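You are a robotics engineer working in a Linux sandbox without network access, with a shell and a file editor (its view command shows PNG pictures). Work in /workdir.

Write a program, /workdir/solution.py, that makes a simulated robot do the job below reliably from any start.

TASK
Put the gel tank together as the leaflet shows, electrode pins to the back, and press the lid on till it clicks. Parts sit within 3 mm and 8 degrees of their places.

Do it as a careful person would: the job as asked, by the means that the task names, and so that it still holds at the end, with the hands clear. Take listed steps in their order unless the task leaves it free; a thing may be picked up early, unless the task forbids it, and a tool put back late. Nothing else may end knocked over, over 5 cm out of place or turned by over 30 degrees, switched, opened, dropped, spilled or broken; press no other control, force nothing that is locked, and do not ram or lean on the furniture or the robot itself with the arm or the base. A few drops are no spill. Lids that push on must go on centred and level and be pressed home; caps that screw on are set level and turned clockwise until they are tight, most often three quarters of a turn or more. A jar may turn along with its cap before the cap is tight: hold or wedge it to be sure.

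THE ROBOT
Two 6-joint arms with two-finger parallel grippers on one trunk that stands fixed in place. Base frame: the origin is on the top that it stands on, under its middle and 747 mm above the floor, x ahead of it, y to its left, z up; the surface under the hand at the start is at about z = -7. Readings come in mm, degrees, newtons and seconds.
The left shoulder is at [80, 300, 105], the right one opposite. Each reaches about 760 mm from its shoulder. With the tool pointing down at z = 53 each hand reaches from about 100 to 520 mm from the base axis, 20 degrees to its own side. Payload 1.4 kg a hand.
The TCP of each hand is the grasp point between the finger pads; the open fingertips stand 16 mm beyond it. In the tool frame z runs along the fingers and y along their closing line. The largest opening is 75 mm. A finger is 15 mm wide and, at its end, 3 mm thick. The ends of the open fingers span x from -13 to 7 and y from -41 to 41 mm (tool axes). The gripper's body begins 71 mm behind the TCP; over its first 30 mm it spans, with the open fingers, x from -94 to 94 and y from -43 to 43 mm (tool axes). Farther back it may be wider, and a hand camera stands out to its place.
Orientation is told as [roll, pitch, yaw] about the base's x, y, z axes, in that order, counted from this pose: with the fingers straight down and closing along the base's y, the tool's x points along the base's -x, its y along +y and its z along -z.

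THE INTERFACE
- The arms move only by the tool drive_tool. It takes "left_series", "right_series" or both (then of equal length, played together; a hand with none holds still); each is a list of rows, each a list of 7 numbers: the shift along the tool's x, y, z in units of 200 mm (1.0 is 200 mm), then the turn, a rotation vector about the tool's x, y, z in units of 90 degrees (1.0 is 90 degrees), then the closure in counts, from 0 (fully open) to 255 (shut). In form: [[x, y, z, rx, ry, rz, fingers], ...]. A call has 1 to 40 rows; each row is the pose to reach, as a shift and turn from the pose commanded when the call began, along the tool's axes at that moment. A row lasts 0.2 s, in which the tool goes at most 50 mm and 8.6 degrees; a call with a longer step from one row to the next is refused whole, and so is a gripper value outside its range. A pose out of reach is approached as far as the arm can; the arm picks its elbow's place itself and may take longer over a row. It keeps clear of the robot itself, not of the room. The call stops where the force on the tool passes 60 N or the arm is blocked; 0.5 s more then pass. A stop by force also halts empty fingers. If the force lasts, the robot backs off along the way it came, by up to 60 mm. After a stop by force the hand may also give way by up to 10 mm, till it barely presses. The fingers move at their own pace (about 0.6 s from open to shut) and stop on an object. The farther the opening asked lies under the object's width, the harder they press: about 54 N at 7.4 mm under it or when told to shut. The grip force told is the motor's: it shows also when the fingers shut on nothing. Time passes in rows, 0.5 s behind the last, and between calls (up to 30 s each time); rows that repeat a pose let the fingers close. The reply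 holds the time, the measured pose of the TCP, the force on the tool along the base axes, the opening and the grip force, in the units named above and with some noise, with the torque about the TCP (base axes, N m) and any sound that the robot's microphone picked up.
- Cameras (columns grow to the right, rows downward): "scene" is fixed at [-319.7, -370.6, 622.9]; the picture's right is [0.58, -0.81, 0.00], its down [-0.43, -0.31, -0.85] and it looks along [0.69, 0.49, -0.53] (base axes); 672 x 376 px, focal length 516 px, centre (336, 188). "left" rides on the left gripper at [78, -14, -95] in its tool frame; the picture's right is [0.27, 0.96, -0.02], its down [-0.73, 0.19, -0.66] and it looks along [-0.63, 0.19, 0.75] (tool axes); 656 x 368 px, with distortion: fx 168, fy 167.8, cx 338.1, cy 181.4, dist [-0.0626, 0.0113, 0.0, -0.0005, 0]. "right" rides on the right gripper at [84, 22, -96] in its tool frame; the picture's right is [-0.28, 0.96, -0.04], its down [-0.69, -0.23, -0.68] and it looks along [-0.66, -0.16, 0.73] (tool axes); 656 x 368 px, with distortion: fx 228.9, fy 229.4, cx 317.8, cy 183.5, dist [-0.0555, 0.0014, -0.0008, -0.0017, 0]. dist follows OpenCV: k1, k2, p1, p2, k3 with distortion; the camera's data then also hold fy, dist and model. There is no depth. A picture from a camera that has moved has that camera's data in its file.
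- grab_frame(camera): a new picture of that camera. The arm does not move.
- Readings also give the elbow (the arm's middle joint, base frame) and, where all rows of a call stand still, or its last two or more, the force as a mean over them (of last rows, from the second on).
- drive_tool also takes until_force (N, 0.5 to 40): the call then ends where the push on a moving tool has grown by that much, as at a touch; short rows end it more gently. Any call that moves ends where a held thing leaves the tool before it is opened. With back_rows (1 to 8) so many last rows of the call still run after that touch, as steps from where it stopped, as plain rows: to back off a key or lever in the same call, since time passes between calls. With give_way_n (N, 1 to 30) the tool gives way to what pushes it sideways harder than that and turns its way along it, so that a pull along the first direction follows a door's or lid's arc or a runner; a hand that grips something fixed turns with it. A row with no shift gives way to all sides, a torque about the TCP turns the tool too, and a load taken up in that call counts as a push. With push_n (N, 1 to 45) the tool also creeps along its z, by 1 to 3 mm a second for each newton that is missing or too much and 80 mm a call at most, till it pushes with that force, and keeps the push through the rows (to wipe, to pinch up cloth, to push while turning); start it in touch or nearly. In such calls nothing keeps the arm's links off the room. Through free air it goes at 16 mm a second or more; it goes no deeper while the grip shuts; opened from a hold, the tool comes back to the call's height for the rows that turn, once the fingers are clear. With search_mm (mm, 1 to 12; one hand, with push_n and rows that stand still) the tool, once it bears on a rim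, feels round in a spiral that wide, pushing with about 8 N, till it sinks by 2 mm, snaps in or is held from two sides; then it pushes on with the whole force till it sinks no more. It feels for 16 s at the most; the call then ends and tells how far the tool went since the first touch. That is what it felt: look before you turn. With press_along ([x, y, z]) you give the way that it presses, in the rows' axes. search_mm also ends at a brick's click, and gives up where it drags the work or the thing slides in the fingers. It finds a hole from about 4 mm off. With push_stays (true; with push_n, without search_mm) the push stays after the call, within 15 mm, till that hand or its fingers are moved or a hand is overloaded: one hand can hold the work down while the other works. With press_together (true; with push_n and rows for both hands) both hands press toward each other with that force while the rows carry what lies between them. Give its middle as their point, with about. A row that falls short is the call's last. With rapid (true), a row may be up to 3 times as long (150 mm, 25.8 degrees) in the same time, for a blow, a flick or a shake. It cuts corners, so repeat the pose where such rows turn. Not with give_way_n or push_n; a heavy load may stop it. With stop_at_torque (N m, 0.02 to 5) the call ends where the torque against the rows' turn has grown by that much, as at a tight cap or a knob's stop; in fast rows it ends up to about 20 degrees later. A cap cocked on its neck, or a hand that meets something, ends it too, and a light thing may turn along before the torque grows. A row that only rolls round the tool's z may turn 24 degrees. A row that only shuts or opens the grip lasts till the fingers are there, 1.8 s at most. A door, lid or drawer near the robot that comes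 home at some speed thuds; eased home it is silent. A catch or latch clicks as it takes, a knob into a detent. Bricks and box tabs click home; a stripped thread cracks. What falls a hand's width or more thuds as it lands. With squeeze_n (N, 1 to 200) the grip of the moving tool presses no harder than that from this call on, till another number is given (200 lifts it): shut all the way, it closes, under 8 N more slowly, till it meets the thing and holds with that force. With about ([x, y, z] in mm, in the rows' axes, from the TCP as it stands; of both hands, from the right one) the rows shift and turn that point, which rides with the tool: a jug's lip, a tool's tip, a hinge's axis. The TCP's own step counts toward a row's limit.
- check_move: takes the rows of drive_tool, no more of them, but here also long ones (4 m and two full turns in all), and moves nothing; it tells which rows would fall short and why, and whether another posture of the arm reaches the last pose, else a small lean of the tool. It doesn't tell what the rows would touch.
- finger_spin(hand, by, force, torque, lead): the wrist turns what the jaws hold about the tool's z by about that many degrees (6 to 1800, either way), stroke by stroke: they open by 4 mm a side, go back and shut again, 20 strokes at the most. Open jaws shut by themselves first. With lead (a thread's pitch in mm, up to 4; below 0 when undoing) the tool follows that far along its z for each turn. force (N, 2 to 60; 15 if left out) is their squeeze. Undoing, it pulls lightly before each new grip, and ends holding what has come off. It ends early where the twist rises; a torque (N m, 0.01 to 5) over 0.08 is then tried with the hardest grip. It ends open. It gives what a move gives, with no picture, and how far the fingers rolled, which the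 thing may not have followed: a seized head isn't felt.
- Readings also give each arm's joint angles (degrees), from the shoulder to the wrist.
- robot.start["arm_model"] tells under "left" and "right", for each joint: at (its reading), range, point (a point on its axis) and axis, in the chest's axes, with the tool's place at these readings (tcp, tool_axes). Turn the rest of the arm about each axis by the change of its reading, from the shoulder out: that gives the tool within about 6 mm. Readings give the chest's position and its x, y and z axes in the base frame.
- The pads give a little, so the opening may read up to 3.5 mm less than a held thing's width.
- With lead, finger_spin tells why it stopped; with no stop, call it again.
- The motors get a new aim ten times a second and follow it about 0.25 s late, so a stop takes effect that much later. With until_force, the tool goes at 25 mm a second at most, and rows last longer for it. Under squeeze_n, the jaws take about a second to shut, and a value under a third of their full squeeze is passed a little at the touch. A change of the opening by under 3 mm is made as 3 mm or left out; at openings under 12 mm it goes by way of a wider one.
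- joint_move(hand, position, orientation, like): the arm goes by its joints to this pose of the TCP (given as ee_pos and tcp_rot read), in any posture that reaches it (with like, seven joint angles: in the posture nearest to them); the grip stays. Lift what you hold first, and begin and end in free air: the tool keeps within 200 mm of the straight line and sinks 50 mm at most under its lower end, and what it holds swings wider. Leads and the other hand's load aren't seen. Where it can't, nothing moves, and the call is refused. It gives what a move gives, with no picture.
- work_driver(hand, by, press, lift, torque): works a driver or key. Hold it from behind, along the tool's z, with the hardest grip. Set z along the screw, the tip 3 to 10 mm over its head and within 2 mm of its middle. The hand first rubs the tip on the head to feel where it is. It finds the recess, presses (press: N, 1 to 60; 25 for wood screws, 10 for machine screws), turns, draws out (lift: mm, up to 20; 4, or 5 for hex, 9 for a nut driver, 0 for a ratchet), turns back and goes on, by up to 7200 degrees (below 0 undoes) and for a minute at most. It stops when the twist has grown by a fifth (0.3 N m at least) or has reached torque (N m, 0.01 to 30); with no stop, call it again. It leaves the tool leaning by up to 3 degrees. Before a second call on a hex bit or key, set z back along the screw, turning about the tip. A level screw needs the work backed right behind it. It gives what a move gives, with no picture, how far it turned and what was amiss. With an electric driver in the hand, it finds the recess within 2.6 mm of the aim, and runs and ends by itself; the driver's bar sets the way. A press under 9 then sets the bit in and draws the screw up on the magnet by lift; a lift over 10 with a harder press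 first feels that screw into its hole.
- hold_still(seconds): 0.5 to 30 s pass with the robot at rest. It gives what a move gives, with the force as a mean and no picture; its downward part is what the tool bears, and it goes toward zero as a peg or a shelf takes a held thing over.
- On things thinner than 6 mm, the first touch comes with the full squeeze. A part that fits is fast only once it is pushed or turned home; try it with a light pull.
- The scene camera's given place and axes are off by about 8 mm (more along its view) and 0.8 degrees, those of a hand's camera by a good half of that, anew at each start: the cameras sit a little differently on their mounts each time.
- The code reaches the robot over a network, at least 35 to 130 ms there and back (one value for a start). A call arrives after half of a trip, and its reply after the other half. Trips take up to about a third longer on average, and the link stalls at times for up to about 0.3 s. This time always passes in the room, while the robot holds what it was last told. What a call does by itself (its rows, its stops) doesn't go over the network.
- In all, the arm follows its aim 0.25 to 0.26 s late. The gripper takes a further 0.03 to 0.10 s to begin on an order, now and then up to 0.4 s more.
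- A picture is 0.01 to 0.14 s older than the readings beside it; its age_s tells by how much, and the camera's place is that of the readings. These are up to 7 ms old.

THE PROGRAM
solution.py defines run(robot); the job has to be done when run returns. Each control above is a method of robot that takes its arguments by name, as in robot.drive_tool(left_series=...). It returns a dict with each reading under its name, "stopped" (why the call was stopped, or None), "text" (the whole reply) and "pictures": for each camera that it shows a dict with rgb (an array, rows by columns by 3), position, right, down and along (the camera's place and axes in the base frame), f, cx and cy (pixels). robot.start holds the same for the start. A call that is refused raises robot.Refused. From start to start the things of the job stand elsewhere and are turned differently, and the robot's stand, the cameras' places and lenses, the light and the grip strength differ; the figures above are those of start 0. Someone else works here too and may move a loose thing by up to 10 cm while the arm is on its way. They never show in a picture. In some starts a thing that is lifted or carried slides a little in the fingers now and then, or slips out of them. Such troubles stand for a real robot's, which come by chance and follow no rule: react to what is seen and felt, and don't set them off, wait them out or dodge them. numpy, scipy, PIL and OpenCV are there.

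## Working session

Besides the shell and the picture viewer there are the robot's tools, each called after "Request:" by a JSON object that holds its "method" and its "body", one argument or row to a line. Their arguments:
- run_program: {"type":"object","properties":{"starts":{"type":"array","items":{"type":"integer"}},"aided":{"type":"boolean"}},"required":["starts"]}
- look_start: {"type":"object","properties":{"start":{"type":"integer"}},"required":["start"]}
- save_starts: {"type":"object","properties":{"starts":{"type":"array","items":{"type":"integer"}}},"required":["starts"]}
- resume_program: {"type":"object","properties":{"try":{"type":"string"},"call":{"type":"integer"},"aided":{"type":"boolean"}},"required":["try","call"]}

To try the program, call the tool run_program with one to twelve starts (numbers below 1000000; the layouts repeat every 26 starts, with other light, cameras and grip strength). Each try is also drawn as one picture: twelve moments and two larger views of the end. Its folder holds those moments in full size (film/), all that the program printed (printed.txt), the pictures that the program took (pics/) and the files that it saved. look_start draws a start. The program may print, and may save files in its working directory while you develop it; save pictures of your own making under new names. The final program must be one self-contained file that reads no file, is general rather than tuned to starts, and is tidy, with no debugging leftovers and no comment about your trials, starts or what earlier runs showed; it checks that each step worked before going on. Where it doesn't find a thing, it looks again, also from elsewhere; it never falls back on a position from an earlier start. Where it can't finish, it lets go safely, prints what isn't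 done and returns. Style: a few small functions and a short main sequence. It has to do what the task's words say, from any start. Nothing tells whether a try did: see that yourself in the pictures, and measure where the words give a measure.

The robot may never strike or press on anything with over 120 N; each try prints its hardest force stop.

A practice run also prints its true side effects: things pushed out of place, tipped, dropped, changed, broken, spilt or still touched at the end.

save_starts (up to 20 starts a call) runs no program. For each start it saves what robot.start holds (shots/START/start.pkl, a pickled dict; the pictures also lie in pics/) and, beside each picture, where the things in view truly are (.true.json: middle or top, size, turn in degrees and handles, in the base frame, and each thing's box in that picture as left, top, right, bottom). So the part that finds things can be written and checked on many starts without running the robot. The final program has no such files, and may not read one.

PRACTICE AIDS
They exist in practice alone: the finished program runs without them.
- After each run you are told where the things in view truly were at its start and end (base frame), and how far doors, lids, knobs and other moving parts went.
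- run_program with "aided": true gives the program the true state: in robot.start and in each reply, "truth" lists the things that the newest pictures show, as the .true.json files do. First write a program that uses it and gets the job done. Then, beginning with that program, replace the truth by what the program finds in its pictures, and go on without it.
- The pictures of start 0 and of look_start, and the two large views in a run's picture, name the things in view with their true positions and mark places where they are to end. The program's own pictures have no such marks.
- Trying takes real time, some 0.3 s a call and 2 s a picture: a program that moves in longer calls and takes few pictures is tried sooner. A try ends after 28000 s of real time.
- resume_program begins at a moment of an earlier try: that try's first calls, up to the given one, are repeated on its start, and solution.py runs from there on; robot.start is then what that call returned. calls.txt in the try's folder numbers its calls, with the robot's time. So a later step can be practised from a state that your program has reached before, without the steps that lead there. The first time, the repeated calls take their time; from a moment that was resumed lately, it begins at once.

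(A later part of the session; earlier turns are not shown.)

View /tmp/l.png

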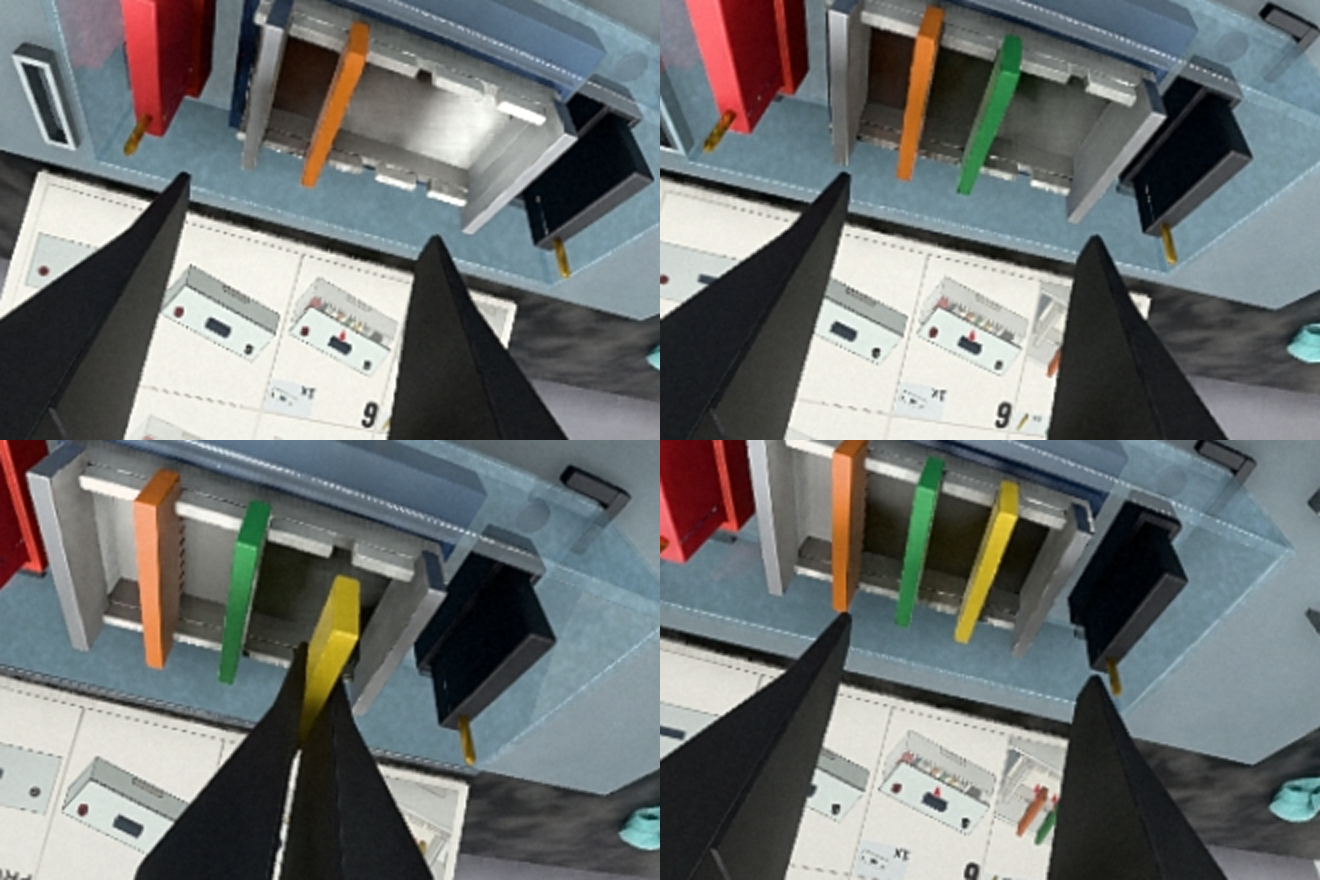

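```bash
cd /workdir && wc -l src/*.py && cat build.sh
```

```text
  259 src/1_geometry.py
  235 src/2_vision.py
  204 src/3_arm.py
  178 src/4_bench.py
  249 src/5_find.py
   96 src/6_plan.py
  245 src/7_act.py
 1466 total
#!/bin/bash
cd /workdir
cat src/*.py > core.py
if [ "$1" = dev ]; then shift; cat core.py "$@" dev.py > solution.py; else
  grep -vE '^\s*(note\(|print\(len\(REC)' core.py > solution.py; fi
python3 -c "import solution; solution.run" && wc -l solution.py
```

```bash
cd /workdir && cat src/7_*.py
```

```text
# ---------------------------------------------------------------- handling

LID_SEAT = pose(z=TANK_TOP - 5.5)
TAPS = [(0, 0), (0, 0), (0, 2), (0, -2), (1.5, 0), (-1.5, 0), (0, 4), (0, -4),
        (2, 2.5), (-2, -2.5), (2, -2.5), (-2, 2.5)]


def sight(bench, arm, part):
    """Look at a part and make sure that it is where it should be."""
    bench.look(arm, part)
    note(f'sight', part)
    if part.score is not None and part.score < FITS + 0.07:
        raise Trouble(f"the {part.name} is not where it was")


def reach(bench, part, arm, grasp):
    """Bring the open jaws down round a part, under the camera's eye."""
    def tool(height):
        grip = levelled(part.pose()) @ grasp.pose
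        grip[:3, 3] = (part.pose() @ grasp.pose)[:3, 3]
        return arm.eased(pose(*height * unit([0, 0, 1] - grip[2, 1] * grip[:3, 1])) @ grip)

    arm.take_over()
    arm.travel(arm.rise(tool(34))[-1])
    sight(bench, arm, part)
    arm.set_jaws(jaw_opening(bench, part, tool(0), grasp.width) or grasp.width + 7)
    arm.lower(tool(34))
    arm.hover(tool(32))
    sight(bench, arm, part)
    arm.creep(tool(26))
    arm.creep(tool(0), 6)
    note(f'pregrip {untwist(inv(tool(0)) @ arm.tool())}')
    sight(bench, arm, part)
    if norm((arm.tool() - tool(0))[:3, 3]) > 8:
        raise Trouble(f"the jaws did not get round the {part.name}")


def pick(bench, part, arm, grasp):
    """Grip a part and lift it clear."""
    reach(bench, part, arm, grasp)
    arm.set_jaws(0)
    if not arm.grips(grasp.width):
        raise Trouble(f"the jaws missed the {part.name}")
    part.hold(arm, grasp)
    sight(bench, arm, part)
    arm.move([pose(z=part.depth) @ arm.tool()], 7)
    arm.move(arm.rise(arm.aim()))
    sight(bench, arm, part)


def line_up(bench, part, goal):
    """Bring a held part to a pose in free air nearby, under the camera's eye."""
    for _ in range(4):
        part.arm.hover(goal @ inv(part.in_hand()))
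        sight(bench, part.arm, part)
        if norm(untwist(inv(goal) @ part.pose()) * [1, 1, 0.3, 0.5, 0.5, 0.5]) < 0.8:
            return


def let_down(part, goal, start):
    """Ease a held part down from a height. Return the height at which it sticks; 0 once home."""
    for height in np.arange(start - 8, -10, -8).clip(-3):
        for attempt in part.arm.creep, part.arm.steady:
            attempt(pose(z=height) @ goal @ inv(part.in_hand()))
            note(f'down {height:.0f} {attempt.__name__}', part, goal)
            above = (part.pose() - goal)[2, 3]
            if above < max(height, 0) + min(0.6 * part.depth, 5.3):
                break
        else:
            return min(above, part.depth)
    return 0


def place(bench, part, goal):
    """Carry a part to its goal and let it down; where it sticks, lift it and try a little aside."""
    arm, height = part.arm, part.depth
    arm.travel(arm.rise(goal @ inv(part.in_hand()))[-1])
    sight(bench, arm, part)
    arm.lower(pose(z=height + 8) @ goal @ inv(part.in_hand()))
    sight(bench, arm, part)
    for aside in TAPS:
        line_up(bench, part, pose(*aside, height + 5) @ goal)
        height = let_down(part, pose(*aside) @ goal, height + 5)
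        if not height:
            return
        note(f'stuck {height:.0f} {aside}')
    raise Trouble(f"the {part.name} did not go in")


def release(bench, part, goal):
    """Let go of a part, back off and see where it has come to rest."""
    arm = part.arm
    arm.set_jaws(jaw_opening(bench, part, arm.tool(), part.width) or part.width + 7)
    part.lay(pose(z=(goal - part.pose())[2, 3]) @ levelled(part.pose()))
    arm.move([arm.eased(pose(z=height) @ arm.tool()) for height in (15, 30)], 8)
    arm.move(arm.rise(arm.aim()))
    arm.set_jaws(WIDEST)
    if part.shape in (GATE, COMB):
        bench.belief.loosen(bench.tray.span, [0.5, 0.5, 0, 0, 0, 0.5])
        sight(bench, arm, bench.tray)
    sight(bench, arm, part)


def set_aside(bench, part):
    """Put a held part down wherever there is room for it, and forget its place."""
    arm, grip = part.arm, Grasp(inv(part.in_hand()), part.width, 0)
    lifts = np.repeat([0, 8, 20], len(rests(part)))
    spots = pose(z=lifts) @ np.tile(rests(part), (3, 1, 1))
    costs = strain(arm, part, spots, [grip])[:, 0] + lifts
    for spot in spots[np.argsort(costs)[:np.isfinite(costs).sum()]]:
        if is_free(bench, part, spot) and jaw_opening(bench, part, spot @ grip.pose, grip.width):
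            arm.travel(pose(z=part.depth + 8) @ spot @ grip.pose)
            arm.hover(pose(z=part.depth + 5) @ spot @ grip.pose)
            let_down(part, spot, part.depth + 5)
            break
    arm.set_jaws(min(arm.opening + 10, WIDEST))
    part.lay(part.pose())


def back_off(bench):
    """Raise both hands, and open the empty ones."""
    for arm in bench.arms:
        if arm.held and not arm.grips(arm.held.width):
            arm.held.lay(arm.held.pose())
        if not arm.held:
            arm.set_jaws(min(arm.opening + 4, WIDEST))
        arm.drive(arm.rise(arm.tool()), 15)
        if not arm.held:
            arm.set_jaws(WIDEST)


def recover(bench, part, let_go):
    """Get clear after a mishap, and find the part again unless it stays in the hand."""
    back_off(bench)
    if part.arm and let_go:
        with contextlib.suppress(Trouble):
            set_aside(bench, part)
        back_off(bench)
    if not part.arm:
        last = part.pose()[:2, 3]
        part.lay(None)
        locate(bench, [part], [last], FALLEN)
        note('refound', part)


def is_seated(part, seat):
    misses = untwist(inv(seat @ pose(rz=part.turns)) @ part.pose())
    return not part.arm and any(norm(miss[:2]) < 3 and -6 < miss[2] < 3 and norm(miss[3:]) < 8
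                                for miss in misses)


def fit(bench, part, seat):
    """Bring a part to its seat, regripping where need be, and try again after mishaps."""
    part.homes, mishaps = [*part.homes, seat], 0
    for _ in range(14):
        if is_seated(part, seat) or (part is bench.lid and bench.clicked and not part.arm):
            return
        try:
            if not part.arm:
                legs = plan(bench, part, seat)
                note('plan ' + str([(l.arm.name, round(l.grasp.width), round(tilt(l.grasp.pose)), l.goal[:2, 3]) for l in legs]), part)
                part.tried, mishaps = legs[0].grasp, 0
                pick(bench, part, legs[0].arm, legs[0].grasp)
            goal = plan(bench, part, seat)[0].goal
            place(bench, part, goal)
            release(bench, part, goal)
            note('placed', part, goal)
        except Trouble as trouble:
            note(f'TROUBLE {trouble}', part)
            print(f"Trying again: {trouble}.")
            mishaps += 1
            part.shun()
            recover(bench, part, let_go=mishaps > 1)
    if not is_seated(part, seat):
        raise Trouble(f"the {part.name} is not in its place")


def press_lid(bench):
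    """Bear on the lid with the fingertips, to both sides of its handle, till it clicks."""
    arm, grasp, _ = plan(bench, bench.lid, LID_SEAT)[0]
    reach(bench, bench.lid, arm, grasp)
    arm.set_jaws(grasp.width + 9)
    start = arm.aim()
    for depth in range(6, 180, 6):
        reply = arm.drive([pose(z=-depth) @ start] * 3)
        note(f'press {depth} {reply.get("heard")} {untwist(inv(start) @ arm.tool())}', bench.lid, LID_SEAT)
        if bench.clicked or reply["stopped"] or reply[arm.name + "_wrist_force"][2] > 52:
            break
    arm.drive([start, pose(z=25) @ start], 8)
    arm.move(arm.rise(arm.aim()))
    sight(bench, arm, bench.lid)


def close_lid(bench):
    for _ in range(4):
        if not bench.clicked:
            try:
                press_lid(bench)
            except Trouble as trouble:
                print(f"Trying again: {trouble}.")
                recover(bench, bench.lid, let_go=False)
                fit(bench, bench.lid, LID_SEAT)
    if not bench.clicked:
        raise Trouble("the lid did not click")


def steps(bench):
    """Each part with its seat, in the leaflet's order."""
    def notch(x, height):
        tray = levelled(bench.tray.pose())
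        return tray @ pose(x * np.sign(tray[0, 0]), 0, PLATFORM + height - tray[2, 3])

    for electrode, side in zip(bench.electrodes[::-1], BOTH[::-1]):
        yield electrode, pose(side * SLOT_X, 0, FLOOR)
    yield bench.tray, pose(z=PLATFORM)
    for gate, x in zip(bench.gates, GATE_NOTCHES):
        yield gate, notch(x, GATE_HANGS)
    for comb, x in zip(bench.combs[::-1], COMB_NOTCHES[::-1]):
        yield comb, notch(x, COMB_HANGS)
    bench.clicked = False
    yield bench.lid, LID_SEAT


def withdraw(bench):
    """Set aside what is still held and take both hands away."""
    for arm in bench.arms:
        if arm.held:
            set_aside(bench, arm.held)
        arm.park()


def run(robot):
    bench = Bench(robot)
    undone = [part.name for part in bench.parts] + ["pressing the lid on"]
    try:
        survey(bench)
        for part, seat in steps(bench):
            fit(bench, part, seat)
            undone.remove(part.name)
        close_lid(bench)
        print("The tank is together and the lid has clicked.")
    except (Trouble, robot.Refused) as trouble:
        print(f"Stopped: {trouble}. Not done: {', '.join(undone)}.")
    with contextlib.suppress(Trouble, robot.Refused):
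        withdraw(bench)
```

```bash
cd /workdir && cat src/6_*.py
```

```text
# ---------------------------------------------------------------- planning

Leg = namedtuple("Leg", "arm grasp goal")


def strain(arm, part, spots, grips):
    """How awkward each grip of a part is at each spot. It is infinite where out of reach, and
    where heel, wrist or camera would meet the board or the robot."""
    tools = spots[:, None] @ np.array([grasp.pose for grasp in grips])
    slack = np.minimum(arm.slack(tools), arm.slack(pose(z=part.depth + 4) @ tools))
    cost = (tilt(tools) / 30) ** 2 + 3 * np.exp(-abs(slack) / 4)
    bulk = np.insert(np.vstack(hand_shape(WIDEST).corners[-3:]), 3, 1, axis=1).T
    ahead = arm.bench.kit_pose(arm.belief.mean)[0] @ tools @ bulk
    usable = (slack > 0) & ((tools[..., 2, :] @ bulk).min(-1) > 2) & (ahead.min(-1) > 85)
    return np.where(usable, cost + [1.5 + grasp.cost / 2 for grasp in grips], np.inf)


def jaw_opening(bench, part, tool, width, least=1.5):
    """How wide the jaws may stand round a part without touching anything else, if at all."""
    def room(opening):
        return bench.room(hand_shape(opening), bench.hand(tool), part)

    *openings, shut = (round(min(width * bench.size() + spare, WIDEST)) for spare in (18, 12, 7, 0))
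    if room(shut) < least - 0.5:
        return None
    return next((opening for opening, margin in zip(openings, (4, 3, least))
                 if room(opening) > margin), None)


def rests(part):
    """Places where a part can wait for another grip: upright, or on the side that it lies on."""
    x, y, turn = grid(range(-270, 271, 60), (-110, 40, 110), range(0, 360, 15))
    spots, up = pose(x, y, rz=turn), part.pose()[2, :3]
    notches = [pose(*notch, COMB_HANGS, rz=turn) for notch in RACK_NOTCHES for turn in part.turns]
    side = pose(0, 0, 0, *np.cross(90 * np.trunc(up / abs(up).max()), [0, 0, 1]))
    skin = moved(side, part.shape.skin)
    fallen = spots @ pose(*-skin[:, :2].mean(0), -skin[:, 2].min()) @ side if tilt(side) else []
    return np.array([*(notches if part.shape is COMB else spots), *fallen])


def is_free(bench, part, spot):
    """Whether a part can be set down at a resting place without touching anything."""
    spare = 0 if part.shape is COMB and tilt(spot) < 1 else 5
    return all(bench.room(part.shape, pose(spare * x, spare * y, 3) @ spot, part) > 0
               for x in BOTH for y in BOTH)


def cheapest_route(costs, goals):
    """Up to four carries, each as (from, to, grip), that lead from spot 0 to one of the goals."""
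    ahead = [np.where(np.isin(np.arange(len(costs)), goals), 0, np.inf)]
    for _ in range(4):
        ahead.append(np.minimum(ahead[-1], (costs + (costs + ahead[-1][:, None]).min(0)).min(1)))
    if np.isinf(ahead.pop()[0]):
        return []
    route, here = [], 0
    while here not in goals:
        totals = costs[here] + costs + ahead.pop()[:, None]
        there, grip = np.unravel_index(totals.argmin(), costs.shape)
        route.append((here, there, grip))
        here = there
    return route


def plan(bench, part, seat, least=1.5):
    """The legs of the easiest way to a seat, with regrips where one grip won't do. The fingers
    keep the least distance from other things, and graze them only if there is no other way."""
    seats = seat @ pose(rz=part.turns)
    spots = np.array([levelled(part.pose()), *seats, *rests(part)])
    grips = list(itertools.product(bench.arms, part.grasps))
    costs = np.hstack([strain(arm, part, spots, part.grasps) for arm in bench.arms])
    if part.arm:
        grips.append((part.arm, Grasp(inv(part.in_hand()), part.width, 0)))
        costs = np.hstack([costs, strain(part.arm, part, spots, grips[-1][1:])])
        costs[0, :-1], costs[0, -1] = np.inf, 1

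    @functools.cache
    def is_open(spot):
        return spot <= len(seats) or is_free(bench, part, spots[spot])

    @functools.cache
    def is_clear(spot, grip):
        tool, width, _ = grips[grip][1]
        return (part.arm and not spot) or jaw_opening(bench, part, spots[spot] @ tool, width, least)

    while route := cheapest_route(costs, range(1, 1 + len(seats))):
        blocked = [(spot, grip) for *ends, grip in route for spot in ends
                   if not (is_open(spot) and is_clear(spot, grip))]
        if not blocked:
            return [Leg(*grips[grip], spots[there]) for _, there, grip in route]
        for spot, grip in blocked:
            costs[spot, grip if is_open(spot) else slice(None)] = np.inf
    if least > 0:
        return plan(bench, part, seat, -least)
    raise Trouble(f"no grip brings the {part.name} to its place")
```

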